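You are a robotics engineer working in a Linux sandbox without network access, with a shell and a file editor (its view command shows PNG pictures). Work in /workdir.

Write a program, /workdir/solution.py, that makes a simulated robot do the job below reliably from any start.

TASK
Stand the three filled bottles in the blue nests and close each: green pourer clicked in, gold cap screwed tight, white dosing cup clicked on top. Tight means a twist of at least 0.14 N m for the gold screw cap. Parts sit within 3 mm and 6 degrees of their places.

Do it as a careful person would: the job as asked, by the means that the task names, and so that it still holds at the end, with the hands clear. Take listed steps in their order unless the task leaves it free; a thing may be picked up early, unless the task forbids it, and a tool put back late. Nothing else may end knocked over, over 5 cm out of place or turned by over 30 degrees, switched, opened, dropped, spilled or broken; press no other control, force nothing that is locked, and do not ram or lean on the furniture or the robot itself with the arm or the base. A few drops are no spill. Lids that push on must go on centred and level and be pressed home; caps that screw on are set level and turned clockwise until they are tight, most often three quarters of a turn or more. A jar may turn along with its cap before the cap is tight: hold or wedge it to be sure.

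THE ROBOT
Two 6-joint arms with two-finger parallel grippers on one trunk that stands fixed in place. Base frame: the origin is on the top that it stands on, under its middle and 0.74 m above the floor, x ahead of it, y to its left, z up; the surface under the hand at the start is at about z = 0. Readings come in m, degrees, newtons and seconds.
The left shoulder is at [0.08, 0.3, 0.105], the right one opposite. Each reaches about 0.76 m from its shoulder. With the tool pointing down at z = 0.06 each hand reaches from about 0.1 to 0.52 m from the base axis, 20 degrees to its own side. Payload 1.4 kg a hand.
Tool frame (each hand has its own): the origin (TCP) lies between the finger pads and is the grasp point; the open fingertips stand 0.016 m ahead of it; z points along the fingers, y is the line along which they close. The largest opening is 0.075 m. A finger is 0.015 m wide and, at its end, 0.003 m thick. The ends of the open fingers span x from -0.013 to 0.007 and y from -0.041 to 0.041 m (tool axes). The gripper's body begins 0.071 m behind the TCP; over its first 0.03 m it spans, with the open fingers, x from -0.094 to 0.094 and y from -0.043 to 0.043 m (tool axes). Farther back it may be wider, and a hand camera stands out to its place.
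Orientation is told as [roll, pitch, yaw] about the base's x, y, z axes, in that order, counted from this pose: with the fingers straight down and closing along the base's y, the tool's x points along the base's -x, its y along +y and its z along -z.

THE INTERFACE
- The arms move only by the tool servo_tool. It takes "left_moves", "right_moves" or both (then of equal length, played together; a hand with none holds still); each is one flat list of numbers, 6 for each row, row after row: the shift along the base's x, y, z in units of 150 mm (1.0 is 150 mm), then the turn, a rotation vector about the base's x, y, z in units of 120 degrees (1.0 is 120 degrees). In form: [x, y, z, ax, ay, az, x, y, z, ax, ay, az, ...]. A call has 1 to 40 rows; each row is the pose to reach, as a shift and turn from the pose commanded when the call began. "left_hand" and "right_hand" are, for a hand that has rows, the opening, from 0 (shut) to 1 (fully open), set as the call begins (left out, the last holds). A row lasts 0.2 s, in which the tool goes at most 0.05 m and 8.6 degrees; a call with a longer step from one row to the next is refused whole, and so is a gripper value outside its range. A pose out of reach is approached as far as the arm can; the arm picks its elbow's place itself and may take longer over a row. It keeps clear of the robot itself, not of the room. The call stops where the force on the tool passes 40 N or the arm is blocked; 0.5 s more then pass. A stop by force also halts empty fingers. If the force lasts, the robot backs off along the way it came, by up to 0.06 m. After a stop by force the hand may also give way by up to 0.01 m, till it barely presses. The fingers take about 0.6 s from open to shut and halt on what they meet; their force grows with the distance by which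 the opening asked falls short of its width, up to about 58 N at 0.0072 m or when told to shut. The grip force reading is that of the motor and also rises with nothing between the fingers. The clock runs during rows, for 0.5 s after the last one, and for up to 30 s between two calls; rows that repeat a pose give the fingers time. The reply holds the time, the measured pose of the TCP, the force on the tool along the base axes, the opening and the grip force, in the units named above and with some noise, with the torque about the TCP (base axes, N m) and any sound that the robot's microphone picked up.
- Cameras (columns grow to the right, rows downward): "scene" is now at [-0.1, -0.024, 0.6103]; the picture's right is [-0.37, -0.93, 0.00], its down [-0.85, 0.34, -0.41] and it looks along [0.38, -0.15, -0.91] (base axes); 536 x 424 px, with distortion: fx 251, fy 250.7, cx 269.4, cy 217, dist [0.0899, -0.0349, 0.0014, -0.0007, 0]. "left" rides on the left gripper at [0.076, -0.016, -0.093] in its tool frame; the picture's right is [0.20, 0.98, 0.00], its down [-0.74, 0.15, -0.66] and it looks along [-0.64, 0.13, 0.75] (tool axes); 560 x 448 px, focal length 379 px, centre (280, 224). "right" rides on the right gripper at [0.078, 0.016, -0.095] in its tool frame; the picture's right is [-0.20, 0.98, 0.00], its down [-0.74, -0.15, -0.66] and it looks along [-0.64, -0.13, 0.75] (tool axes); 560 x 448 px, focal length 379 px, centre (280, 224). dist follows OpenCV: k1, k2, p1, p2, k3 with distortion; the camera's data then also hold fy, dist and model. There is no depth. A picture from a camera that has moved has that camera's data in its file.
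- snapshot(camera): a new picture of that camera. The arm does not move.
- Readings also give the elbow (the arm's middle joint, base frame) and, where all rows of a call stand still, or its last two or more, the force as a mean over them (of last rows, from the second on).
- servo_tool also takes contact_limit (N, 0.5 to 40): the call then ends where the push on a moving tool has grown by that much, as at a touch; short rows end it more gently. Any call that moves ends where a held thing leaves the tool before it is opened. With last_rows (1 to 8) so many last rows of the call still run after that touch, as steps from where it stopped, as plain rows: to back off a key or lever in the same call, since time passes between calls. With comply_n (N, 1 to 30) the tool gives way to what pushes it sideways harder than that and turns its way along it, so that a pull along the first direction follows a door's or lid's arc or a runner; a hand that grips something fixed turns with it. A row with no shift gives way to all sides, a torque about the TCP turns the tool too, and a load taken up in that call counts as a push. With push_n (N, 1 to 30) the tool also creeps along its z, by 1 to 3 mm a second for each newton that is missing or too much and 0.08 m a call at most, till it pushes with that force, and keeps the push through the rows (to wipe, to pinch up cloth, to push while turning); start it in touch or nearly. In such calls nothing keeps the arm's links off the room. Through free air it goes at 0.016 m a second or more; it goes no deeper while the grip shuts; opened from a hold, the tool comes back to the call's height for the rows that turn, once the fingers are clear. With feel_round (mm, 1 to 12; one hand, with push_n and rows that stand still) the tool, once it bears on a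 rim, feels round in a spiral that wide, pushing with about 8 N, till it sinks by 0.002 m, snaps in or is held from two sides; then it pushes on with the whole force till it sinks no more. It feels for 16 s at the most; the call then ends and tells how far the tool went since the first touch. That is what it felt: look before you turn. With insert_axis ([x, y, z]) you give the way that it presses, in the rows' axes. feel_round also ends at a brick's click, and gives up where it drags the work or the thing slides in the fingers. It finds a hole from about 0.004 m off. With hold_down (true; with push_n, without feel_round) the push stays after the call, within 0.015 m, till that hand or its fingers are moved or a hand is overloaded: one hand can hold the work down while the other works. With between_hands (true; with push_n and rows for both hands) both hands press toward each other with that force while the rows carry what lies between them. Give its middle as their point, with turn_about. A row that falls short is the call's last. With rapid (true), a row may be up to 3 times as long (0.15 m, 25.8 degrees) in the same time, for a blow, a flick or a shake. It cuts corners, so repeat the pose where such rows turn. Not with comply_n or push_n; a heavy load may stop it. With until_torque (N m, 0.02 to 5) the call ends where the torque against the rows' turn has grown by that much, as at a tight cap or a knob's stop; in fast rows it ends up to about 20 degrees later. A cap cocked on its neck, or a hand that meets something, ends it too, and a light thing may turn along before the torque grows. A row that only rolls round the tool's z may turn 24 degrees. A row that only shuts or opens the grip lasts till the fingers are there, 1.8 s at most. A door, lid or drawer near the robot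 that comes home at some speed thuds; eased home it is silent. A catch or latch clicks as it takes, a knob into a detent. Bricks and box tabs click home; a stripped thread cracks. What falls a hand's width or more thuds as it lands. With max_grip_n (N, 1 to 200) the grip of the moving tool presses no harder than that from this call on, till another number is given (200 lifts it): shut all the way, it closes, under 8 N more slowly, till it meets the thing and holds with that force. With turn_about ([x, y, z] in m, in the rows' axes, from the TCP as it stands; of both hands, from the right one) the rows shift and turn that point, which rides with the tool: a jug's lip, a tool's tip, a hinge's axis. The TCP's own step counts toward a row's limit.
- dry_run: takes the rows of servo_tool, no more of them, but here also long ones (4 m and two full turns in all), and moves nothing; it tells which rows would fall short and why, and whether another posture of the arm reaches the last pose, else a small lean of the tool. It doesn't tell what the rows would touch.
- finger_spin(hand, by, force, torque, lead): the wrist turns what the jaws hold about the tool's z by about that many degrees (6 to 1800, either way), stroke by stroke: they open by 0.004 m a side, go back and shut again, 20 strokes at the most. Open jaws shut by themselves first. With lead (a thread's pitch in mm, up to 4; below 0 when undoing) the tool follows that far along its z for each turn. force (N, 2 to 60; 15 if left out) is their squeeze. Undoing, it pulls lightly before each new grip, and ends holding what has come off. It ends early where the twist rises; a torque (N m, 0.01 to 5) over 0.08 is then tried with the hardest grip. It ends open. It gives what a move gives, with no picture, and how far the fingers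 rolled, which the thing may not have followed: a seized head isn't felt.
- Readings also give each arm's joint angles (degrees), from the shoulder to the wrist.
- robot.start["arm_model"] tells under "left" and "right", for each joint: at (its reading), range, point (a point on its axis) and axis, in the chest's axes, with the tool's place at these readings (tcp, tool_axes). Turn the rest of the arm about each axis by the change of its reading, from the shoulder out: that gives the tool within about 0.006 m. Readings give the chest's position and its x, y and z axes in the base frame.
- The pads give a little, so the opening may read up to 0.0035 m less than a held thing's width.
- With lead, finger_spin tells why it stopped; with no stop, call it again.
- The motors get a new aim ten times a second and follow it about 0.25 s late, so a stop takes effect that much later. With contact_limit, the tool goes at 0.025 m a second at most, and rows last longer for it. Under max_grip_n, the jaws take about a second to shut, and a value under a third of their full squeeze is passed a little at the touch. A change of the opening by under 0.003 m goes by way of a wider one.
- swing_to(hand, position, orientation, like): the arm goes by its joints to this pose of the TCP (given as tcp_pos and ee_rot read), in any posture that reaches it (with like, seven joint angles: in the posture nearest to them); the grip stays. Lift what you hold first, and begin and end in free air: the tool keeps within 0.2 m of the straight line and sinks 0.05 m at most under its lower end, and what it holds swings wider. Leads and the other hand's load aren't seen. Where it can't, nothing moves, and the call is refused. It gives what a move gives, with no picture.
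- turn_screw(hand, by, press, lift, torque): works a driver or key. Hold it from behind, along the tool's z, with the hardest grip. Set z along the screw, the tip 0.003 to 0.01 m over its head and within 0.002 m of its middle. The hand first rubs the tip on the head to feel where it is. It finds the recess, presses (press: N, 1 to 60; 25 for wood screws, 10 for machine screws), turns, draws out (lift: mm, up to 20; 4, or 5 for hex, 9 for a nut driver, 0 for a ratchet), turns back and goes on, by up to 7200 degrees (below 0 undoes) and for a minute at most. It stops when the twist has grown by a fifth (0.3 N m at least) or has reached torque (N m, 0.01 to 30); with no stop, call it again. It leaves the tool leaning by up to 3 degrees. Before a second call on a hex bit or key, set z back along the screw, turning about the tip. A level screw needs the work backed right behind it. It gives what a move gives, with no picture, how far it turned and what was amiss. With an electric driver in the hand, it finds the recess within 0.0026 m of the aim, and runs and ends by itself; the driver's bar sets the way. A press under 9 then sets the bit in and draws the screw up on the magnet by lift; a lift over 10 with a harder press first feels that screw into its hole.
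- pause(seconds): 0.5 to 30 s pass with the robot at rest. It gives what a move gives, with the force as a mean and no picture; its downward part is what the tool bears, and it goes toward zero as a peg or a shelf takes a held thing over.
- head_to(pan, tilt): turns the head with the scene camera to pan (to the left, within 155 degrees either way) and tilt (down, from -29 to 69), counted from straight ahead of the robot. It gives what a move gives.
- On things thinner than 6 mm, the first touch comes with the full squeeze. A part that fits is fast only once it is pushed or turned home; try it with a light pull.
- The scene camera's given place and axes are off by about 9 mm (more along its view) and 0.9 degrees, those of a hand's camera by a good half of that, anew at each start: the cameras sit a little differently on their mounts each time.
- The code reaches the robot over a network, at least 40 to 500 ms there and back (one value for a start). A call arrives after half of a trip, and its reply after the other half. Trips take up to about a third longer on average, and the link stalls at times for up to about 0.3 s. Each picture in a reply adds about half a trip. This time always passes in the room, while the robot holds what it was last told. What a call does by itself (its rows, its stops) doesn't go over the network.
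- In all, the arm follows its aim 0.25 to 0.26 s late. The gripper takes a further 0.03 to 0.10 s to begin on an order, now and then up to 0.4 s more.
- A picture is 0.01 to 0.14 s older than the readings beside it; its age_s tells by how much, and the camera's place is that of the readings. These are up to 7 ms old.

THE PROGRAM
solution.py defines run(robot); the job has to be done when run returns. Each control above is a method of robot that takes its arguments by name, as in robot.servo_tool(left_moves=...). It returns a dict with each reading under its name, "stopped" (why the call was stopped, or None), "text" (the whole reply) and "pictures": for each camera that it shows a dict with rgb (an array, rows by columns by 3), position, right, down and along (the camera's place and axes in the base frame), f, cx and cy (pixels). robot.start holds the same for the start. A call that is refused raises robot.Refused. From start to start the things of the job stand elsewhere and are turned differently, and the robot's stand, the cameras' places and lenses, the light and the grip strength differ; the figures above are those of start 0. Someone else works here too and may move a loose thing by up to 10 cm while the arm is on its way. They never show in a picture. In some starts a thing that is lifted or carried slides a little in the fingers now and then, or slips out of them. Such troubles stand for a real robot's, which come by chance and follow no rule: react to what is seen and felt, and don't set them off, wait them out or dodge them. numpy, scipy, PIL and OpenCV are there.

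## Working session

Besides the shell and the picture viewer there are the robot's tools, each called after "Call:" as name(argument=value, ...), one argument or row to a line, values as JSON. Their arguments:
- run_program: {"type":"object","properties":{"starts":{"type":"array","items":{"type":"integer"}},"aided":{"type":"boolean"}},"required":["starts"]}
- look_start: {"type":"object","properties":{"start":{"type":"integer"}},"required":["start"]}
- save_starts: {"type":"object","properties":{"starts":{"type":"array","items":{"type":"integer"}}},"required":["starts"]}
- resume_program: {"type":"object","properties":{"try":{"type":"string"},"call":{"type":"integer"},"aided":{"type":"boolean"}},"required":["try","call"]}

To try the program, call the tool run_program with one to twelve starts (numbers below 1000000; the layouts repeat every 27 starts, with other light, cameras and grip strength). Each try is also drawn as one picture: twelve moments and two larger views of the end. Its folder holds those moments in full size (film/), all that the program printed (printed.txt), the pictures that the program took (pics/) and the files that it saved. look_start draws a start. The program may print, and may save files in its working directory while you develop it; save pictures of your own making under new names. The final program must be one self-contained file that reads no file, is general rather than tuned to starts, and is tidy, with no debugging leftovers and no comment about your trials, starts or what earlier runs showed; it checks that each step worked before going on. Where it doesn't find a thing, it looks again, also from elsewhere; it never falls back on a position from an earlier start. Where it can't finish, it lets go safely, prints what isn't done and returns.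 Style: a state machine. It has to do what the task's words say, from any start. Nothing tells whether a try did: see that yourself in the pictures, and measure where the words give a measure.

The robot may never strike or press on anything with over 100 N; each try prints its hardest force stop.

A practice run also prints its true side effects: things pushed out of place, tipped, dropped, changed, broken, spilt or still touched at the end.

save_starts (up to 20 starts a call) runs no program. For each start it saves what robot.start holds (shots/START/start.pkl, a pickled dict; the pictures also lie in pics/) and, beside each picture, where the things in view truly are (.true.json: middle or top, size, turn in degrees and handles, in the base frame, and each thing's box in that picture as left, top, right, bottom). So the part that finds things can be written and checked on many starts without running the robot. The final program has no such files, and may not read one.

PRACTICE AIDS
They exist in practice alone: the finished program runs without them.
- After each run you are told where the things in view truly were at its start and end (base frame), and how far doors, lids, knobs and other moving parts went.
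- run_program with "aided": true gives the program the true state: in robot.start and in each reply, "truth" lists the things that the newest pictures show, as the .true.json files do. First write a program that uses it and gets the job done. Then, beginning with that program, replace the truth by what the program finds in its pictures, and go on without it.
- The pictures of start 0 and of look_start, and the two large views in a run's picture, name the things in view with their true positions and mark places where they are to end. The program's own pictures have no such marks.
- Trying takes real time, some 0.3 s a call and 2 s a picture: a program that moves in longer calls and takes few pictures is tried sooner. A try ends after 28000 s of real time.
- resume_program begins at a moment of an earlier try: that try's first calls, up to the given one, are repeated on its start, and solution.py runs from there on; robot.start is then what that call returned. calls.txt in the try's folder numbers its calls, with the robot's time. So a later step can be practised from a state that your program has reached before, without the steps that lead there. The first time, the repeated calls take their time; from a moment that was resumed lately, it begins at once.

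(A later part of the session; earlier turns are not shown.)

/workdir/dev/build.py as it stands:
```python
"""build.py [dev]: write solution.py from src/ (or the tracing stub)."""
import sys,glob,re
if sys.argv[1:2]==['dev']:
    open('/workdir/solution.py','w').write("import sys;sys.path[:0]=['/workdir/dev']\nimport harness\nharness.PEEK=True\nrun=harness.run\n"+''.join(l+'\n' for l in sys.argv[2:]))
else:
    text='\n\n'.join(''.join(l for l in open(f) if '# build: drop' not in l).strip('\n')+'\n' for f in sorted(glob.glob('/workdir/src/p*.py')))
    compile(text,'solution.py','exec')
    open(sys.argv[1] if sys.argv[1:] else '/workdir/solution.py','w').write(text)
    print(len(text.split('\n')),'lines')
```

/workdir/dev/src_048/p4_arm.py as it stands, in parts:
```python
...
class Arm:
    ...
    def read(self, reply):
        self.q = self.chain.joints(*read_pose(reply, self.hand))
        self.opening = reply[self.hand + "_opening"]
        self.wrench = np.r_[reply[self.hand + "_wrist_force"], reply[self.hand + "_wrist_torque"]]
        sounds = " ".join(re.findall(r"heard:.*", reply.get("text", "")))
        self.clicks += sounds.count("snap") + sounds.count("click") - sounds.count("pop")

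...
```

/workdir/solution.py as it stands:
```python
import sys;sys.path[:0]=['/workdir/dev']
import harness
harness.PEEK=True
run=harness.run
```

```bash
cd /workdir && cat dev/harness.py; cat dev/faults.py
```

```text
"""Practice harness: runs src/ with tracing and a recorder."""
import sys,traceback,re;sys.path[:0]=['/workdir/dev','/workdir/src']
import numpy as np,p5_job as J
from p5_job import *
from rec import Rec,Replay,things
np.set_printoptions(precision=1,suppress=True,linewidth=200)
LOG=open('trace.txt','w');R=None
def truth_near(job,word,p):
    for n,kw,d in R.log[::-1]:
        T=[t for t in things(d) if word in t['name']]
        if n=='snapshot':
            if not T:return ''
            t=min(T,key=lambda t:norm(np.array(t['centre'])-p));return f"T[{word} {t['centre']} yaw{t['yaw']:.0f} tilt{t['tilt']} z{t['foot_top_z'][0]}]"
    return ''
W=dict(bottle='amber',pourer='pourer',cap='gold',cup='dosing')
def trace(job,what,*a):
    if what=='gauge':
        G[0]=a[0];return
    if what=='fallen':
        if a[0].match>.55:print(f'     fallen m{a[0].match:.2f} s{a[0].seen:.2f} neck{a[1]*1e3} heading {deg(np.arctan2(a[2][1],a[2][0])):.0f} slope {deg(a[2][2]):.0f}',file=LOG,flush=True)
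        return
    arm=job.arm;tcp,rot=arm.pose;t=next((d['time_s'] for n,kw,d in R.log[::-1] if 'time_s' in d),0);o=''
    if callable(what) and what.__name__=='choose':R.dump()
    if callable(what): o=f"== {what.__name__} {job.part.name if job.part else ''} tcp{tcp*1e3} "+' '.join(f'{k}{len(job.loose(k))}' for k in W)
    elif what=='target': o=f"  target {a[0].shape.kind} m{a[0].match:.2f} s{a[0].seen:.2f} rel nest {(a[1]-job.nest.foot)*1e3}"
    elif what in('grasp','gripped'):
        f=a[0];c=job.calibration;o=f"  {what} m{f.match:.2f} s{f.seen:.2f} moved {(c.place_of(f)-a[1])*1e3} in tool {(c.place_of(f)-tcp)@rot*1e3} op {arm.opening} yaw {deg(job.yaw-arm.chain.bearing(tcp)[1]):.0f} pitch {deg(job.pitch):.0f} r {arm.chain.bearing(tcp)[0]:.3f}"
    elif what=='align': o=f"  align m{G[0].match:.2f} err {(a[0]-tcp)@rot*1e3} held {job.held.in_tool()[0]*1e3} ax{deg(job.held.in_tool()[1][:2])} yaw {deg(job.yaw-arm.chain.bearing(tcp)[1]):.0f} r {arm.chain.bearing(tcp)[0]:.3f} z {job.held.height*1e3:.1f} "+truth_near(job,W[job.part.kind],tcp)
    elif what in('lower','wiggled','pressed'):
        f=(tcp+rot@job.held.in_tool()[0] if job.held else tcp)-a[1];o=f"  {what} {a[0]*1e3:.1f} foot {f[2]*1e3:.1f} off{(f@tool_down(job.yaw))[:2]*1e3} F{arm.wrench[:3]} snaps {arm.clicks}"
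    elif what=='mounted': o=f"  mounted m{a[0].match:.2f} {(a[1]-a[2])*1e3} own {(job.calibration.place_of(a[0])-a[2])*1e3} "+truth_near(job,W[job.part.kind],a[1])
    elif what=='peek':
        R.snapshot(camera=arm.hand);R.log[-1][1]['peek']=1;o=f"  peek tcp{tcp*1e3} F{arm.wrench[:3]} op {arm.opening} "+truth_near(job,'amber',tcp)
    elif what=='range': o=f"  range {deg(np.array(a)-arm.chain.bearing(tcp)[1])}"
    elif what=='turned':
        o=f"  turned side {a[0]} yaw {deg(job.yaw):.0f} Tz {arm.wrench[5]:.2f} F{arm.wrench[:3]@rot} off {(tcp-job.spot)@tool_down(job.yaw)*1e3} op {arm.opening}"
        if R.start.get('truth') and PEEK:
            R.snapshot(camera=arm.hand);R.log[-1][1]['peek']=1;g,b=(nearest(w,tcp) for w in('gold','amber'))
            if g and b:o+=f" T rel {(b['yaw']-g['yaw'])%360:.0f} bottle {b['yaw']:.0f} tilt {b['tilt']} z {g['foot_top_z'][0]}"
    else: o=f"  {what} {a}"
    print(f'{len(R.log)-1:4d} {t:5.0f} {o}',file=LOG,flush=True)
G=[None]
def nearest(word,p):
    return min([t for t in things(R.log[-1][2]) if word in t['name']],key=lambda t:norm(np.array(t['centre'])-p),default=None)
PEEK=False;REPLAY=None
J.trace=trace
import p3_calib;p3_calib.trace=trace
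def run(robot):
    global R
    R=Replay(robot,*REPLAY) if REPLAY else Rec(robot)
    import builtins
    def both(*a,**k): builtins.print(*a,**k);builtins.print('!!',*a,file=LOG,flush=True)
    J.print=both
    try: J.run(R)
    except Exception: both(traceback.format_exc()[-1200:])
    for i,(n,kw,d) in enumerate(R.log):
        for l in d.get('text','').split('\n'):
            if l.startswith('heard') and l!='heard: snap': both('call',i,l)
    R.dump()
"""Fault injection for the rarely used paths; the kind of fault goes by the layout."""
import os,harness,p5_job as J
from p5_job import *
N=[0]
def once(key,n=1,seen={}):
    seen[key]=seen.get(key,0)+1;return seen[key]<=n
def say(*a):print(*a,file=harness.LOG,flush=True)
def neck(mm):
    rise=Job.rise
    def f(self,h):
        if self.held and self.part is BOTTLE and once(('neck',id(self.target))):
            say('!! slide injected',mm);tcp,rot=self.arm.pose;self.arm.grip(.05);self.arm.move(tcp+UP*mm.pop(0)*1e-3,rot);self.arm.grip(0,30)
        rise(self,h)
    Job.rise=f
def never_in():
    lower=Job.lower
    def f(self,spot):
        if once(('in',self.part.kind),2):return False
        return lower(self,spot)
    Job.lower=f;J.PECKS=PECKS[:2]
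    f.__defaults__=None
def pop():
    lower=Job.lower
    def f(self,spot):
        if self.part is CAP and once('pop'):say('!! pop injected');self.arm.clicks=-1
        return lower(self,spot)
    Job.lower=f
def on_rim():
    lower=Job.lower;press=Job.press
    def f(self,spot):
        if self.part is not BOTTLE and once(('rim',self.part.kind)):
            say('!! let go early');self.arm.move(*self.held.pose(spot+UP*(self.part.entry-.001),self.yaw),step=.004);N[0]=1;return True
        return lower(self,spot)
    def g(self,pose,forces):
        if N[0]:N[0]=0;return
        press(self,pose,forces)
    Job.lower=f;Job.press=g
def halts():
    send=Arm.send;rng=np.random.default_rng(1)
    def f(self,path,**o):
        N[0]+=1
        if N[0]>35 and not o and len(path)>4 and rng.random()<.05:
            send(self,path[:len(path)//2]);self.aim,self.trim=self.q,np.zeros(6);raise Halt('injected stop')
        send(self,path,**o)
    Arm.send=f
def give_up():
    carry=Job.insert
    def f(self):
        if self.part is POURER:raise Halt('injected')
        return carry(self)
    f.__name__='insert';Job.insert=f;J.MOST_MISHAPS=2
run0=harness.run
def run(robot):
    import re
    n=int(re.findall(r'start(\d+)',os.getcwd()+' start-1'.replace('-1','0'))[0]);say('cwd',os.getcwd())
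    key=round(float(robot.start['right_tcp_pos'][0])*1e4)
    kind=PLAN.get(n) or PLAN.get('any')
    exec(kind);run0(robot)
PLAN={}
def topple(which,turned,sign):
    """the which-th bottle taken is leant over and let go near where it stood"""
    carry=Job.carry
    def f(self):
        N[0]+=self.part is BOTTLE
        if self.part is BOTTLE and N[0]==which:
            arm=self.arm;foot=self.held.in_tool()[0];az=arm.chain.bearing(self.source)[1]
            for r,da,dt in product((.3,.33,.27,.36),(0,-10,10,-20),(0,15,-15)):
                spot=arm.chain.polar(r,az+rad(da)*-arm.chain.side,0);rot=tool_down(az+rad(turned+dt),rad(32*sign))
                path=arm.reach(spot+np.outer([.08,.05,.016],UP)-rot@foot,rot,rad(6))
                pl=self.planner(.075);pl.spheres=pl.spheres[:-len(self.held.spheres())]
                if pl.clearance(path)>.01 and all(norm((t.foot-spot)[:2])>.1 for t in self.loose()+self.nests) and self.go(path[0],path[1:]):break
            else:say('!! no topple');return carry(self)
            arm.play(path,.01)
            say('!! topple injected',turned,sign);arm.grip(.075);self.rise(.15)
            self.held=None;raise Lost('injected')
        return carry(self)
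    f.__name__='carry';Job.carry=f
def bottles_only():
    choose=Job.choose
    def f(self):
        s=choose(self)
        return self.withdraw if self.part is not BOTTLE else s
    f.__name__='choose';Job.choose=f
```

```bash
cd /workdir && cp -r src dev/src_053 && python dev/build.py && cp solution.py dev/sol_053.py && grep -n -i "trace\|debug\|start 0\|truth\|open(\|trial\|earlier\|TODO" solution.py; python - <<'E'
import ast,re,collections
src=open('/workdir/solution.py').read();t=ast.parse(src)
words=collections.Counter(re.findall(r'[A-Za-z_]\w*',src))
defs=set()
for n in ast.walk(t):
    if isinstance(n,(ast.FunctionDef,ast.ClassDef)):defs.add(n.name)
    elif isinstance(n,ast.Name) and isinstance(n.ctx,ast.Store):defs.add(n.id)
    elif isinstance(n,ast.Attribute) and isinstance(n.ctx,ast.Store):defs.add(n.attr)
    elif isinstance(n,ast.alias):defs.add(n.asname or n.name)
print('once only:',[d for d in defs if words[d]<2])
# unused locals
for f in ast.walk(t):
    if isinstance(f,ast.FunctionDef):
        st={n.id for n in ast.walk(f) if isinstance(n,ast.Name) and isinstance(n.ctx,ast.Store)}|{a.arg for a in f.args.args}
        ld={n.id for n in ast.walk(f) if isinstance(n,ast.Name) and isinstance(n.ctx,ast.Load)}
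        u=st-ld-{'_','self'}
        if u:print(f.name,u)
stored={n.attr for n in ast.walk(t) if isinstance(n,ast.Attribute) and isinstance(n.ctx,ast.Store)}
loaded={n.attr for n in ast.walk(t) if isinstance(n,ast.Attribute) and isinstance(n.ctx,ast.Load)}
print('attrs never read',stored-loaded)
print('longest',max(map(len,src.split('\n'))),'lines',src.count('\n'))
E
grep -n "#" solution.py | cut -c1-170
```

```text
1629 lines
once only: ['CUP', 'POURER']
attrs never read set()
longest 134 lines 1628
21:# ---------------------------------------------------------------- arm geometry
22:# Joint vectors are (azimuth, shoulder, elbow, wrist pitch, wrist yaw, roll), alike for both arms.
130:# ---------------------------------------------------------------- the things
166:BURNT = 248  # pixels brighter than this have lost their colour; a cap's top often is
169:# The gripper in tool axes; finger points count y from the pad's face.
257:            if kind == "bottle":  # dark glass before dark things shows only faint edges
428:# ---------------------------------------------------------------- calibration and map
622:        self.stack, self.unfastened = [], False  # of a nest: the parts fitted, and whether one more sits loose on them
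659:# ---------------------------------------------------------------- moving
662:RING, CRUISE = 0.2, 0.17  # radius and height at which the hand swings round its base
675:        self.clicks = 0  # clicks heard, less the pops of parts that came loose again
816:# ---------------------------------------------------------------- keeping clear
818:# Spheres (x, y, z, radius) in the right tool's axes; for the fingers, y counts from the pad's face.
823:LANDMARKS = np.array([(0, 0, 0), (80, 0, -90), (-90, 0, -90)]) * 1e-3  # points that tell two poses of a hand apart
927:# ---------------------------------------------------------------- the job
945:CAP_HOME, CAP_GRIP = 0.0895, 0.1135  # heights of the tight cap's foot, and of the TCP that turns it
946:SNUG, TIGHT = 0.22, 0.32  # N m, well over the twist asked for because the reading is rough
948:FALLEN_HOLD = 0.056  # how far from its foot a fallen bottle is taken
950:# Turns of the hand at a nest. The handy ones leave the most room between the hand and the arm's own base.
952:# Offsets in mm, along the hand's x and y, at which a part that stays on the rim is tried again.
954:# Views as (radius, azimuth, height, hand's turn, pitch), for the right arm; they mirror for the left.
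1059:    # ------------------------------------------------------------ knowledge
1123:    # ------------------------------------------------------------ moves
1158:    # ------------------------------------------------------------ states
1531:        if twist:  # a tight cap rolls toward the pads' front edge, so it is gripped a little behind their middle
```

Call:
run_program(
  starts=[300,301,302,303,304,305,306,307,308,309,310,311],
)

```text
start 300: the program ran to its end; ended at 1383 s after 717 calls; force stops 0; side effects: none; picture: runs/054_start300/film.png
truly, at the start (base frame, m): filled amber bottle middle [0.117, -0.085, 0.047], turned -105.0 degrees; filled amber bottle middle [0.184, 0.056, 0.047], turned -162.0 degrees; filled amber bottle middle [0.104, 0.022, 0.047], turned -103.0 degrees; green pourer middle [0.14, -0.459, 0.013], turned 145.0 degrees; white dosing cup middle [0.249, -0.534, 0.017], turned 145.0 degrees; green pourer middle [0.103, -0.513, 0.013], turned 145.0 degrees; gold screw cap middle [0.157, -0.551, 0.016], turned 145.0 degrees; white dosing cup middle [0.211, -0.589, 0.017], turned 145.0 degrees; green pourer middle [0.065, -0.568, 0.013], turned 145.0 degrees; gold screw cap middle [0.119, -0.605, 0.016], turned 145.0 degrees; white dosing cup middle [0.173, -0.643, 0.017], turned 145.0 degrees; grey closure tray middle [0.157, -0.551, 0.006], turned -125.0 degrees
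truly, at the end (base frame, m): filled amber bottle middle [0.195, -0.301, 0.055], turned 176.0 degrees; filled amber bottle middle [0.194, -0.2, 0.055], turned 155.0 degrees; filled amber bottle middle [0.196, -0.1, 0.055], turned -161.0 degrees; white dosing cup middle [0.194, -0.2, 0.103], turned -113.0 degrees; white dosing cup middle [0.196, -0.1, 0.103], turned -88.0 degrees; grey closure tray middle [0.157, -0.551, 0.006], turned -125.0 degrees; leaflet middle [0.46, -0.266, 0.133], turned -80.0 degrees
All three bottles stand closed in their nests.

start 301: the program ran to its end; ended at 1188 s after 729 calls; force stops 0; side effects: none; picture: runs/054_start301/film.png
truly, at the start (base frame, m): filled amber bottle middle [0.211, 0.037, 0.047], turned -82.0 degrees; filled amber bottle middle [0.198, 0.142, 0.047], turned -96.0 degrees; filled amber bottle middle [0.087, 0.045, 0.047], turned -54.0 degrees; green pourer middle [0.092, -0.506, 0.013], turned -168.0 degrees; gold screw cap middle [0.157, -0.492, 0.016], turned -168.0 degrees; white dosing cup middle [0.221, -0.478, 0.017], turned -168.0 degrees; green pourer middle [0.106, -0.57, 0.013], turned -168.0 degrees; gold screw cap middle [0.171, -0.556, 0.016], turned -168.0 degrees; white dosing cup middle [0.235, -0.542, 0.017], turned -168.0 degrees; green pourer middle [0.12, -0.635, 0.013], turned -168.0 degrees; gold screw cap middle [0.185, -0.621, 0.016], turned -168.0 degrees; white dosing cup middle [0.249, -0.607, 0.017], turned -168.0 degrees; grey closure tray middle [0.171, -0.556, 0.006], turned -78.0 degrees
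truly, at the end (base frame, m): filled amber bottle middle [0.195, -0.299, 0.055], turned 175.0 degrees; filled amber bottle middle [0.194, -0.1, 0.055], turned -70.0 degrees; filled amber bottle middle [0.195, -0.2, 0.055], turned -118.0 degrees; white dosing cup middle [0.195, -0.2, 0.103], turned -85.0 degrees; white dosing cup middle [0.194, -0.1, 0.103], turned -62.0 degrees; grey closure tray middle [0.171, -0.556, 0.006], turned -78.0 degrees; leaflet middle [0.449, -0.181, 0.133], turned -86.0 degrees
All three bottles stand closed in their nests.

start 302: the program ran to its end; ended at 1244 s after 743 calls; force stops 0; side effects: none; picture: runs/054_start302/film.png
truly, at the start (base frame, m): filled amber bottle middle [0.207, -0.051, 0.047], turned -91.0 degrees; filled amber bottle middle [0.178, 0.099, 0.047], turned -124.0 degrees; filled amber bottle middle [0.051, -0.076, 0.047], turned -91.0 degrees; green pourer middle [0.059, -0.508, 0.013], turned 169.0 degrees; gold screw cap middle [0.124, -0.52, 0.016], turned 169.0 degrees; white dosing cup middle [0.189, -0.533, 0.017], turned 169.0 degrees; green pourer middle [0.047, -0.573, 0.013], turned 169.0 degrees; gold screw cap middle [0.111, -0.585, 0.016], turned 169.0 degrees; white dosing cup middle [0.176, -0.597, 0.017], turned 169.0 degrees; green pourer middle [0.034, -0.637, 0.013], turned 169.0 degrees; gold screw cap middle [0.099, -0.65, 0.016], turned 169.0 degrees; white dosing cup middle [0.164, -0.662, 0.017], turned 169.0 degrees; leaflet middle [0.407, -0.288, 0.133], turned -92.0 degrees; grey closure tray middle [0.111, -0.585, 0.006], turned -101.0 degrees
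truly, at the end (base frame, m): filled amber bottle middle [0.195, -0.25, 0.055], turned -163.0 degrees; filled amber bottle middle [0.195, -0.35, 0.055], turned 129.0 degrees; white dosing cup middle [0.195, -0.25, 0.103], turned -129.0 degrees; white dosing cup middle [0.195, -0.35, 0.103], turned -159.0 degrees; grey closure tray middle [0.111, -0.585, 0.006], turned -101.0 degrees; leaflet middle [0.407, -0.288, 0.133], turned -92.0 degrees; blue keeper plate middle [0.275, 0.88, 0.02], turned -86.0 degrees
All three bottles stand closed in their nests.

start 303: the program ran to its end; ended at 1131 s after 754 calls; force stops 0; side effects: none; picture: runs/054_start303/film.png
truly, at the start (base frame, m): filled amber bottle middle [0.198, 0.06, 0.047], turned -92.0 degrees; filled amber bottle middle [0.119, 0.159, 0.047], turned -123.0 degrees; filled amber bottle middle [0.108, -0.033, 0.047], turned -121.0 degrees; green pourer middle [0.159, -0.51, 0.013], turned -152.0 degrees; gold screw cap middle [0.217, -0.479, 0.016], turned -152.0 degrees; white dosing cup middle [0.275, -0.447, 0.017], turned -152.0 degrees; green pourer middle [0.19, -0.568, 0.013], turned -152.0 degrees; gold screw cap middle [0.248, -0.537, 0.016], turned -152.0 degrees; white dosing cup middle [0.306, -0.505, 0.017], turned -152.0 degrees; green pourer middle [0.222, -0.626, 0.013], turned -152.0 degrees; gold screw cap middle [0.28, -0.595, 0.016], turned -152.0 degrees; white dosing cup middle [0.338, -0.564, 0.017], turned -152.0 degrees; grey closure tray middle [0.248, -0.537, 0.006], turned -62.0 degrees; leaflet middle [0.435, -0.102, 0.133], turned -103.0 degrees
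truly, at the end (base frame, m): filled amber bottle middle [0.195, -0.2, 0.055], turned -138.0 degrees; filled amber bottle middle [0.194, -0.1, 0.055], turned -91.0 degrees; filled amber bottle middle [0.195, -0.299, 0.055], turned 134.0 degrees; white dosing cup middle [0.195, -0.299, 0.103], turned -133.0 degrees; white dosing cup middle [0.195, -0.2, 0.103], turned -92.0 degrees; white dosing cup middle [0.194, -0.1, 0.103], turned -67.0 degrees; grey closure tray middle [0.248, -0.537, 0.006], turned -62.0 degrees
All three bottles stand closed in their nests.

start 304: the program ran to its end; ended at 1303 s after 734 calls; force stops 0; side effects: none; picture: runs/054_start304/film.png
truly, at the start (base frame, m): filled amber bottle middle [0.204, 0.066, 0.047], turned -55.0 degrees; filled amber bottle middle [0.273, 0.065, 0.047], turned -122.0 degrees; filled amber bottle middle [0.135, -0.02, 0.047], turned -77.0 degrees; green pourer middle [0.098, -0.499, 0.013], turned -174.0 degrees; gold screw cap middle [0.163, -0.491, 0.016], turned -174.0 degrees; white dosing cup middle [0.229, -0.484, 0.017], turned -174.0 degrees; green pourer middle [0.105, -0.564, 0.013], turned -174.0 degrees; gold screw cap middle [0.171, -0.557, 0.016], turned -174.0 degrees; white dosing cup middle [0.236, -0.55, 0.017], turned -174.0 degrees; green pourer middle [0.112, -0.63, 0.013], turned -174.0 degrees; gold screw cap middle [0.178, -0.623, 0.016], turned -174.0 degrees; white dosing cup middle [0.243, -0.616, 0.017], turned -174.0 degrees; grey closure tray middle [0.171, -0.557, 0.006], turned -84.0 degrees
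truly, at the end (base frame, m): filled amber bottle middle [0.194, -0.2, 0.055], turned -46.0 degrees; filled amber bottle middle [0.195, -0.1, 0.055], turned -141.0 degrees; filled amber bottle middle [0.196, -0.3, 0.055], turned 134.0 degrees; white dosing cup middle [0.196, -0.3, 0.103], turned -140.0 degrees; white dosing cup middle [0.194, -0.2, 0.103], turned -92.0 degrees; white dosing cup middle [0.195, -0.1, 0.103], turned -64.0 degrees; grey closure tray middle [0.171, -0.557, 0.006], turned -84.0 degrees; leaflet middle [0.393, -0.194, 0.133], turned -92.0 degrees
All three bottles stand closed in their nests.

start 305: the program ran to its end; ended at 1051 s after 679 calls; force stops 0; side effects: none; picture: runs/054_start305/film.png
truly, at the start (base frame, m): filled amber bottle middle [0.025, -0.504, 0.047], turned 75.0 degrees; filled amber bottle middle [0.275, -0.607, 0.047], turned 89.0 degrees; filled amber bottle middle [0.349, -0.472, 0.047], turned 103.0 degrees; green pourer middle [0.267, -0.049, 0.013], turned -28.0 degrees; gold screw cap middle [0.209, -0.018, 0.016], turned -28.0 degrees; white dosing cup middle [0.15, 0.013, 0.017], turned -28.0 degrees; green pourer middle [0.298, 0.009, 0.013], turned -28.0 degrees; gold screw cap middle [0.24, 0.04, 0.016], turned -28.0 degrees; white dosing cup middle [0.182, 0.071, 0.017], turned -28.0 degrees; green pourer middle [0.329, 0.067, 0.013], turned -28.0 degrees; gold screw cap middle [0.271, 0.099, 0.016], turned -28.0 degrees; white dosing cup middle [0.213, 0.13, 0.017], turned -28.0 degrees; grey closure tray middle [0.24, 0.04, 0.006], turned 62.0 degrees
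truly, at the end (base frame, m): filled amber bottle middle [0.156, -0.25, 0.055], turned 178.0 degrees; filled amber bottle middle [0.155, -0.15, 0.055], turned 177.0 degrees; filled amber bottle middle [0.156, -0.35, 0.055], turned 88.0 degrees; white dosing cup middle [0.156, -0.25, 0.103], turned -92.0 degrees; white dosing cup middle [0.156, -0.35, 0.103], turned -145.0 degrees; white dosing cup middle [0.155, -0.15, 0.103], turned -33.0 degrees; leaflet middle [-0.148, -0.253, 0.133], turned 91.0 degrees
All three bottles stand closed in their nests.

start 306: the program ran to its end; ended at 1178 s after 758 calls; force stops 0; side effects: none; picture: runs/054_start306/film.png
truly, at the start (base frame, m): filled amber bottle middle [0.184, 0.133, 0.047], turned -91.0 degrees; filled amber bottle middle [0.115, 0.016, 0.047], turned -53.0 degrees; green pourer middle [0.035, -0.45, 0.013], turned 173.0 degrees; gold screw cap middle [0.101, -0.458, 0.016], turned 173.0 degrees; white dosing cup middle [0.166, -0.466, 0.017], turned 173.0 degrees; green pourer middle [0.028, -0.516, 0.013], turned 173.0 degrees; gold screw cap middle [0.093, -0.524, 0.016], turned 173.0 degrees; white dosing cup middle [0.159, -0.532, 0.017], turned 173.0 degrees; green pourer middle [0.02, -0.581, 0.013], turned 173.0 degrees; gold screw cap middle [0.085, -0.589, 0.016], turned 173.0 degrees; white dosing cup middle [0.151, -0.597, 0.017], turned 173.0 degrees; leaflet middle [0.447, -0.26, 0.133], turned -101.0 degrees; grey closure tray middle [0.093, -0.524, 0.006], turned -97.0 degrees
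truly, at the end (base frame, m): filled amber bottle middle [0.195, -0.2, 0.055], turned -93.0 degrees; filled amber bottle middle [0.195, -0.299, 0.055], turned -162.0 degrees; white dosing cup middle [0.195, -0.299, 0.103], turned -145.0 degrees; white dosing cup middle [0.195, -0.2, 0.103], turned -98.0 degrees; grey closure tray middle [0.093, -0.524, 0.006], turned -97.0 degrees; leaflet middle [0.447, -0.26, 0.133], turned -101.0 degrees; blue keeper plate middle [0.275, 0.93, 0.02], turned -86.0 degrees
All three bottles stand closed in their nests.

start 307: the program ran to its end; ended at 1276 s after 767 calls; force stops 0; side effects: none; picture: runs/054_start307/film.png
truly, at the start (base frame, m): filled amber bottle middle [0.265, 0.083, 0.047], turned -51.0 degrees; filled amber bottle middle [0.187, 0.014, 0.047], turned -149.0 degrees; filled amber bottle middle [0.126, -0.021, 0.047], turned -80.0 degrees; green pourer middle [0.127, -0.463, 0.013], turned -159.0 degrees; gold screw cap middle [0.189, -0.439, 0.016], turned -159.0 degrees; white dosing cup middle [0.25, -0.416, 0.017], turned -159.0 degrees; green pourer middle [0.151, -0.524, 0.013], turned -159.0 degrees; gold screw cap middle [0.212, -0.501, 0.016], turned -159.0 degrees; white dosing cup middle [0.274, -0.477, 0.017], turned -159.0 degrees; green pourer middle [0.174, -0.586, 0.013], turned -159.0 degrees; gold screw cap middle [0.236, -0.562, 0.016], turned -159.0 degrees; white dosing cup middle [0.298, -0.539, 0.017], turned -159.0 degrees; grey closure tray middle [0.212, -0.501, 0.006], turned -69.0 degrees
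truly, at the end (base frame, m): filled amber bottle middle [0.195, -0.2, 0.055], turned -94.0 degrees; filled amber bottle middle [0.195, -0.3, 0.055], turned -142.0 degrees; white dosing cup middle [0.195, -0.3, 0.103], turned -154.0 degrees; white dosing cup middle [0.195, -0.2, 0.103], turned -77.0 degrees; grey closure tray middle [0.212, -0.501, 0.006], turned -69.0 degrees
All three bottles stand closed in their nests.

start 308: the program ran to its end; ended at 1210 s after 741 calls; force stops 0; side effects: none; picture: runs/054_start308/film.png
truly, at the start (base frame, m): filled amber bottle middle [0.214, -0.068, 0.047], turned -89.0 degrees; filled amber bottle middle [0.103, 0.063, 0.047], turned -96.0 degrees; filled amber bottle middle [0.008, -0.093, 0.047], turned -78.0 degrees; green pourer middle [0.086, -0.507, 0.013], turned 150.0 degrees; gold screw cap middle [0.143, -0.54, 0.016], turned 150.0 degrees; white dosing cup middle [0.2, -0.572, 0.017], turned 150.0 degrees; green pourer middle [0.053, -0.564, 0.013], turned 150.0 degrees; gold screw cap middle [0.11, -0.597, 0.016], turned 150.0 degrees; white dosing cup middle [0.167, -0.63, 0.017], turned 150.0 degrees; green pourer middle [0.02, -0.621, 0.013], turned 150.0 degrees; gold screw cap middle [0.077, -0.654, 0.016], turned 150.0 degrees; white dosing cup middle [0.135, -0.687, 0.017], turned 150.0 degrees; leaflet middle [0.439, -0.183, 0.133], turned -106.0 degrees; grey closure tray middle [0.11, -0.597, 0.006], turned -120.0 degrees
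truly, at the end (base frame, m): filled amber bottle middle [0.195, -0.35, 0.055], turned 132.0 degrees; filled amber bottle middle [0.194, -0.15, 0.055], turned -158.0 degrees; white dosing cup middle [0.195, -0.35, 0.103], turned -174.0 degrees; white dosing cup middle [0.194, -0.15, 0.103], turned -93.0 degrees; grey closure tray middle [0.11, -0.597, 0.006], turned -120.0 degrees; blue keeper plate middle [0.275, 0.88, 0.02], turned -86.0 degrees; leaflet middle [0.439, -0.183, 0.133], turned -106.0 degrees
All three bottles stand closed in their nests.

start 309: the program ran to its end; ended at 1385 s after 770 calls; force stops 0; side effects: none; picture: runs/054_start309/film.png
truly, at the start (base frame, m): filled amber bottle middle [0.199, -0.02, 0.047], turned -74.0 degrees; filled amber bottle middle [0.201, 0.105, 0.047], turned -132.0 degrees; filled amber bottle middle [0.104, -0.066, 0.047], turned -53.0 degrees; green pourer middle [0.016, -0.491, 0.013], turned -160.0 degrees; gold screw cap middle [0.078, -0.469, 0.016], turned -160.0 degrees; white dosing cup middle [0.14, -0.447, 0.017], turned -160.0 degrees; green pourer middle [0.038, -0.553, 0.013], turned -160.0 degrees; gold screw cap middle [0.1, -0.531, 0.016], turned -160.0 degrees; white dosing cup middle [0.162, -0.509, 0.017], turned -160.0 degrees; green pourer middle [0.06, -0.615, 0.013], turned -160.0 degrees; gold screw cap middle [0.122, -0.593, 0.016], turned -160.0 degrees; white dosing cup middle [0.184, -0.571, 0.017], turned -160.0 degrees; leaflet middle [0.481, -0.184, 0.133], turned -81.0 degrees; grey closure tray middle [0.1, -0.531, 0.006], turned -70.0 degrees
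truly, at the end (base frame, m): filled amber bottle middle [0.196, -0.2, 0.055], turned -97.0 degrees; filled amber bottle middle [0.194, -0.1, 0.055], turned -164.0 degrees; filled amber bottle middle [0.195, -0.299, 0.055], turned -158.0 degrees; white dosing cup middle [0.195, -0.299, 0.103], turned -117.0 degrees; white dosing cup middle [0.196, -0.2, 0.103], turned -79.0 degrees; white dosing cup middle [0.194, -0.1, 0.103], turned -58.0 degrees; grey closure tray middle [0.1, -0.531, 0.006], turned -70.0 degrees; blue keeper plate middle [0.275, 0.93, 0.02], turned -86.0 degrees; leaflet middle [0.481, -0.184, 0.133], turned -81.0 degrees
All three bottles stand closed in their nests.

start 310: the program ran to its end; ended at 1498 s after 797 calls; force stops 0; side effects: none; picture: runs/054_start310/film.png
truly, at the start (base frame, m): filled amber bottle middle [0.229, 0.013, 0.047], turned -74.0 degrees; filled amber bottle middle [0.104, 0.13, 0.047], turned -147.0 degrees; filled amber bottle middle [0.152, -0.002, 0.047], turned -108.0 degrees; green pourer middle [0.077, -0.459, 0.013], turned -173.0 degrees; gold screw cap middle [0.142, -0.451, 0.016], turned -173.0 degrees; white dosing cup middle [0.208, -0.443, 0.017], turned -173.0 degrees; green pourer middle [0.085, -0.525, 0.013], turned -173.0 degrees; gold screw cap middle [0.15, -0.516, 0.016], turned -173.0 degrees; white dosing cup middle [0.216, -0.508, 0.017], turned -173.0 degrees; green pourer middle [0.093, -0.59, 0.013], turned -173.0 degrees; gold screw cap middle [0.159, -0.582, 0.016], turned -173.0 degrees; white dosing cup middle [0.224, -0.574, 0.017], turned -173.0 degrees; grey closure tray middle [0.15, -0.516, 0.006], turned -83.0 degrees
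truly, at the end (base frame, m): filled amber bottle middle [0.195, -0.299, 0.055], turned -161.0 degrees; filled amber bottle middle [0.194, -0.1, 0.055], turned -141.0 degrees; white dosing cup middle [0.195, -0.299, 0.103], turned -144.0 degrees; white dosing cup middle [0.194, -0.1, 0.103], turned -72.0 degrees; grey closure tray middle [0.15, -0.516, 0.006], turned -83.0 degrees; leaflet middle [0.419, -0.169, 0.133], turned -91.0 degrees; blue keeper plate middle [0.275, 0.93, 0.02], turned -86.0 degrees
All three bottles stand closed in their nests.

start 311: the program ran to its end; ended at 1144 s after 725 calls; force stops 0; side effects: none; picture: runs/054_start311/film.png
truly, at the start (base frame, m): filled amber bottle middle [0.196, -0.015, 0.047], turned -100.0 degrees; filled amber bottle middle [0.197, 0.092, 0.047], turned -92.0 degrees; filled amber bottle middle [0.125, -0.039, 0.047], turned -113.0 degrees; green pourer middle [0.073, -0.457, 0.013], turned -175.0 degrees; gold screw cap middle [0.139, -0.451, 0.016], turned -175.0 degrees; white dosing cup middle [0.204, -0.445, 0.017], turned -175.0 degrees; green pourer middle [0.079, -0.523, 0.013], turned -175.0 degrees; gold screw cap middle [0.145, -0.517, 0.016], turned -175.0 degrees; white dosing cup middle [0.211, -0.511, 0.017], turned -175.0 degrees; green pourer middle [0.085, -0.589, 0.013], turned -175.0 degrees; gold screw cap middle [0.151, -0.582, 0.016], turned -175.0 degrees; white dosing cup middle [0.217, -0.576, 0.017], turned -175.0 degrees; grey closure tray middle [0.145, -0.517, 0.006], turned -85.0 degrees
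truly, at the end (base frame, m): filled amber bottle middle [0.196, -0.301, 0.055], turned 179.0 degrees; filled amber bottle middle [0.194, -0.1, 0.055], turned -136.0 degrees; filled amber bottle middle [0.195, -0.201, 0.055], turned 178.0 degrees; white dosing cup middle [0.196, -0.301, 0.103], turned -147.0 degrees; white dosing cup middle [0.195, -0.201, 0.103], turned -102.0 degrees; white dosing cup middle [0.194, -0.1, 0.103], turned -74.0 degrees; grey closure tray middle [0.145, -0.517, 0.006], turned -85.0 degrees; leaflet middle [0.403, -0.271, 0.133], turned -96.0 degrees
All three bottles stand closed in their nests.
```

```bash
cd /workdir && cmp solution.py dev/sol_053.py; ls runs/054_start300 runs/054_start300/film; ls runs/054_start300/pics | tail -5; tail -12 runs/054_start300/calls.txt | cut -c1-200; cat runs/054_start3*/printed.txt | sort | uniq -c
```

```text
runs/054_start300:
calls.txt
film
film.png
pics
printed.txt
solution.py

runs/054_start300/film:
00_0s.png
01_39s.png
02_106s.png
03_151s.png
04_213s.png
05_328s.png
06_454s.png
07_701s.png
08_823s.png
09_961s.png
10_1188s.png
11_1383s.png
759_right.png
763_right.json
763_right.png
774_right.json
774_right.png
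706 1361.6 s servo_tool
707 1363.2 s servo_tool
708 1364.9 s servo_tool
709 1366.3 s servo_tool
710 1368.7 s servo_tool
711 1371.1 s servo_tool
712 1372.9 s servo_tool
713 1374.9 s servo_tool
714 1375.3 s snapshot
715 1376.2 s dry_run
716 1378.6 s servo_tool
717 1383.2 s servo_tool
     12 All three bottles stand closed in their nests.
```

```bash
cd /workdir && cat > dev/ends.py <<'E'
"""ends.py RUNPREFIX: montage of the last film moment (centre crop) and the last hand picture of each try -> dev/m3.png"""
import sys,glob,os,re
from PIL import Image,ImageDraw
ds=sorted(glob.glob(f'/workdir/runs/{sys.argv[1]}*'))
W,H=400,300
out=Image.new('RGB',(W*4,H*((len(ds)+1)//2)))
for i,d in enumerate(ds):
    a=Image.open(sorted(glob.glob(d+'/film/*.png'))[-1]).convert('RGB')
    b=Image.open(max(glob.glob(d+'/pics/*.png'),key=lambda p:int(re.findall(r'(\d+)_\w+\.png',p)[0]))).convert('RGB')
    for k,im in enumerate((a,b)):
        im=im.resize((W,H),Image.LANCZOS);ImageDraw.Draw(im).text((4,4),os.path.basename(d),fill=(255,0,0))
        out.paste(im,((2*(i%2)+k)*W,(i//2)*H))
out.save('/workdir/dev/m3.png');print(out.size,a.size)
E
python dev/ends.py 054
```

```text
(1600, 1800) (640, 400)
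```

View /workdir/dev/m3.png

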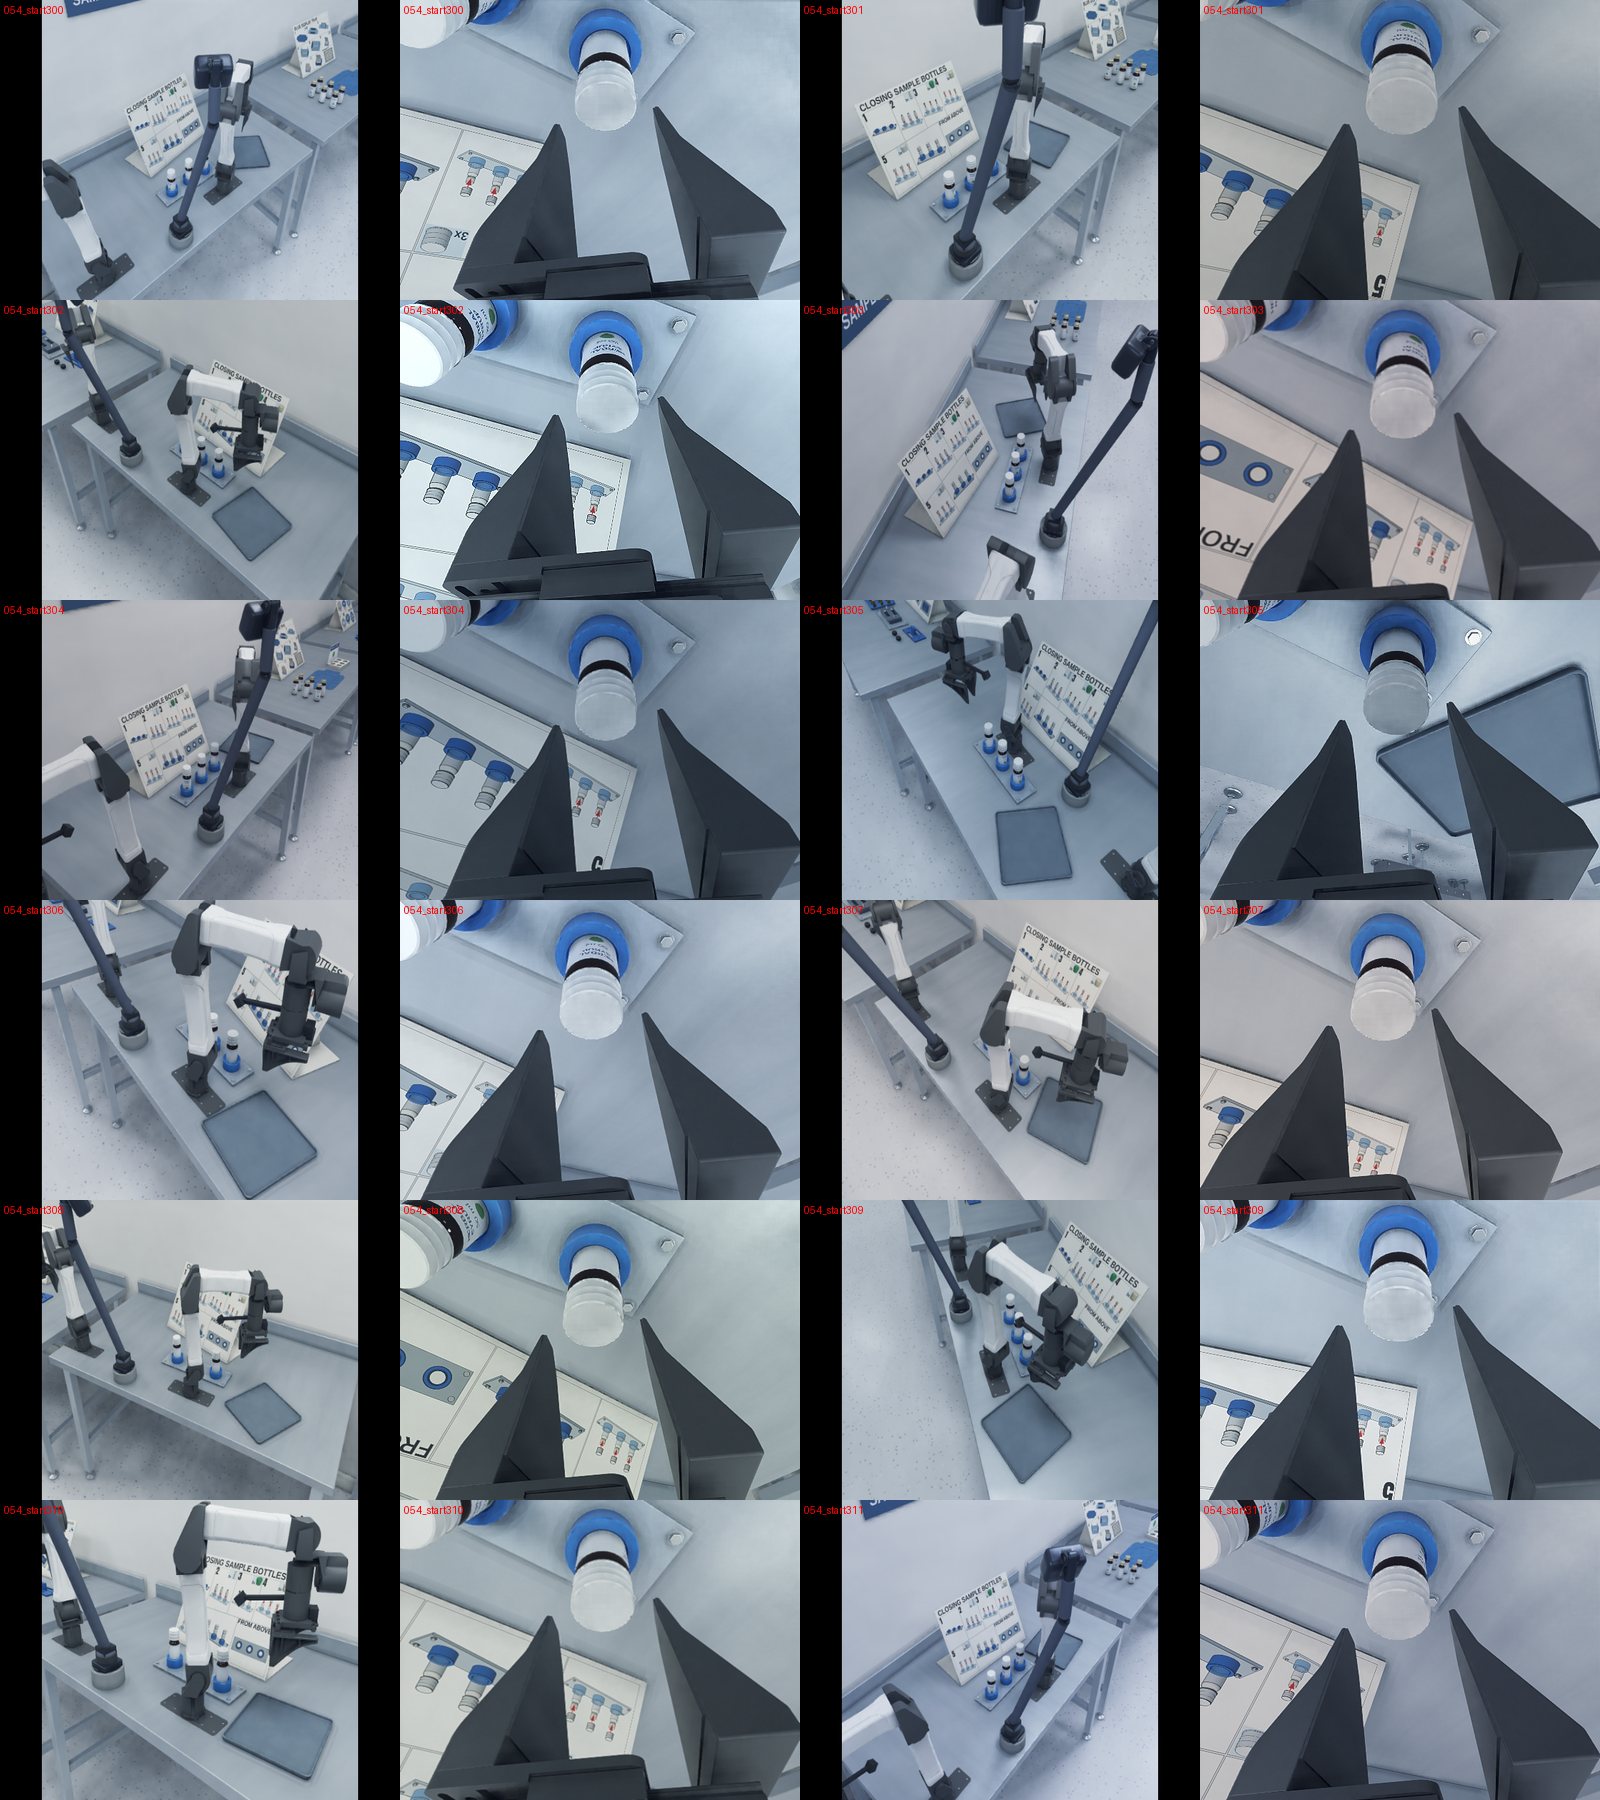

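```bash
cd /workdir && python - <<'E'
import glob,re,os
from PIL import Image,ImageDraw
out=Image.new('RGB',(8*200,6*160))
for r,d in enumerate(('runs/054_start300','runs/054_start301')):
    ps=sorted(glob.glob(d+'/pics/*_right.png'),key=lambda p:int(re.findall(r'(\d+)_\w+\.png',p)[0]))[-24:]
    for i,p in enumerate(ps):
        im=Image.open(p).convert('RGB').resize((200,160),Image.LANCZOS);ImageDraw.Draw(im).text((2,2),d[-3:]+' '+os.path.basename(p)[:3],fill=(255,0,0))
        out.paste(im,(i%8*200,(3*r+i//8)*160))
out.save('dev/m3.png')
E
```

```text
(no output)
```

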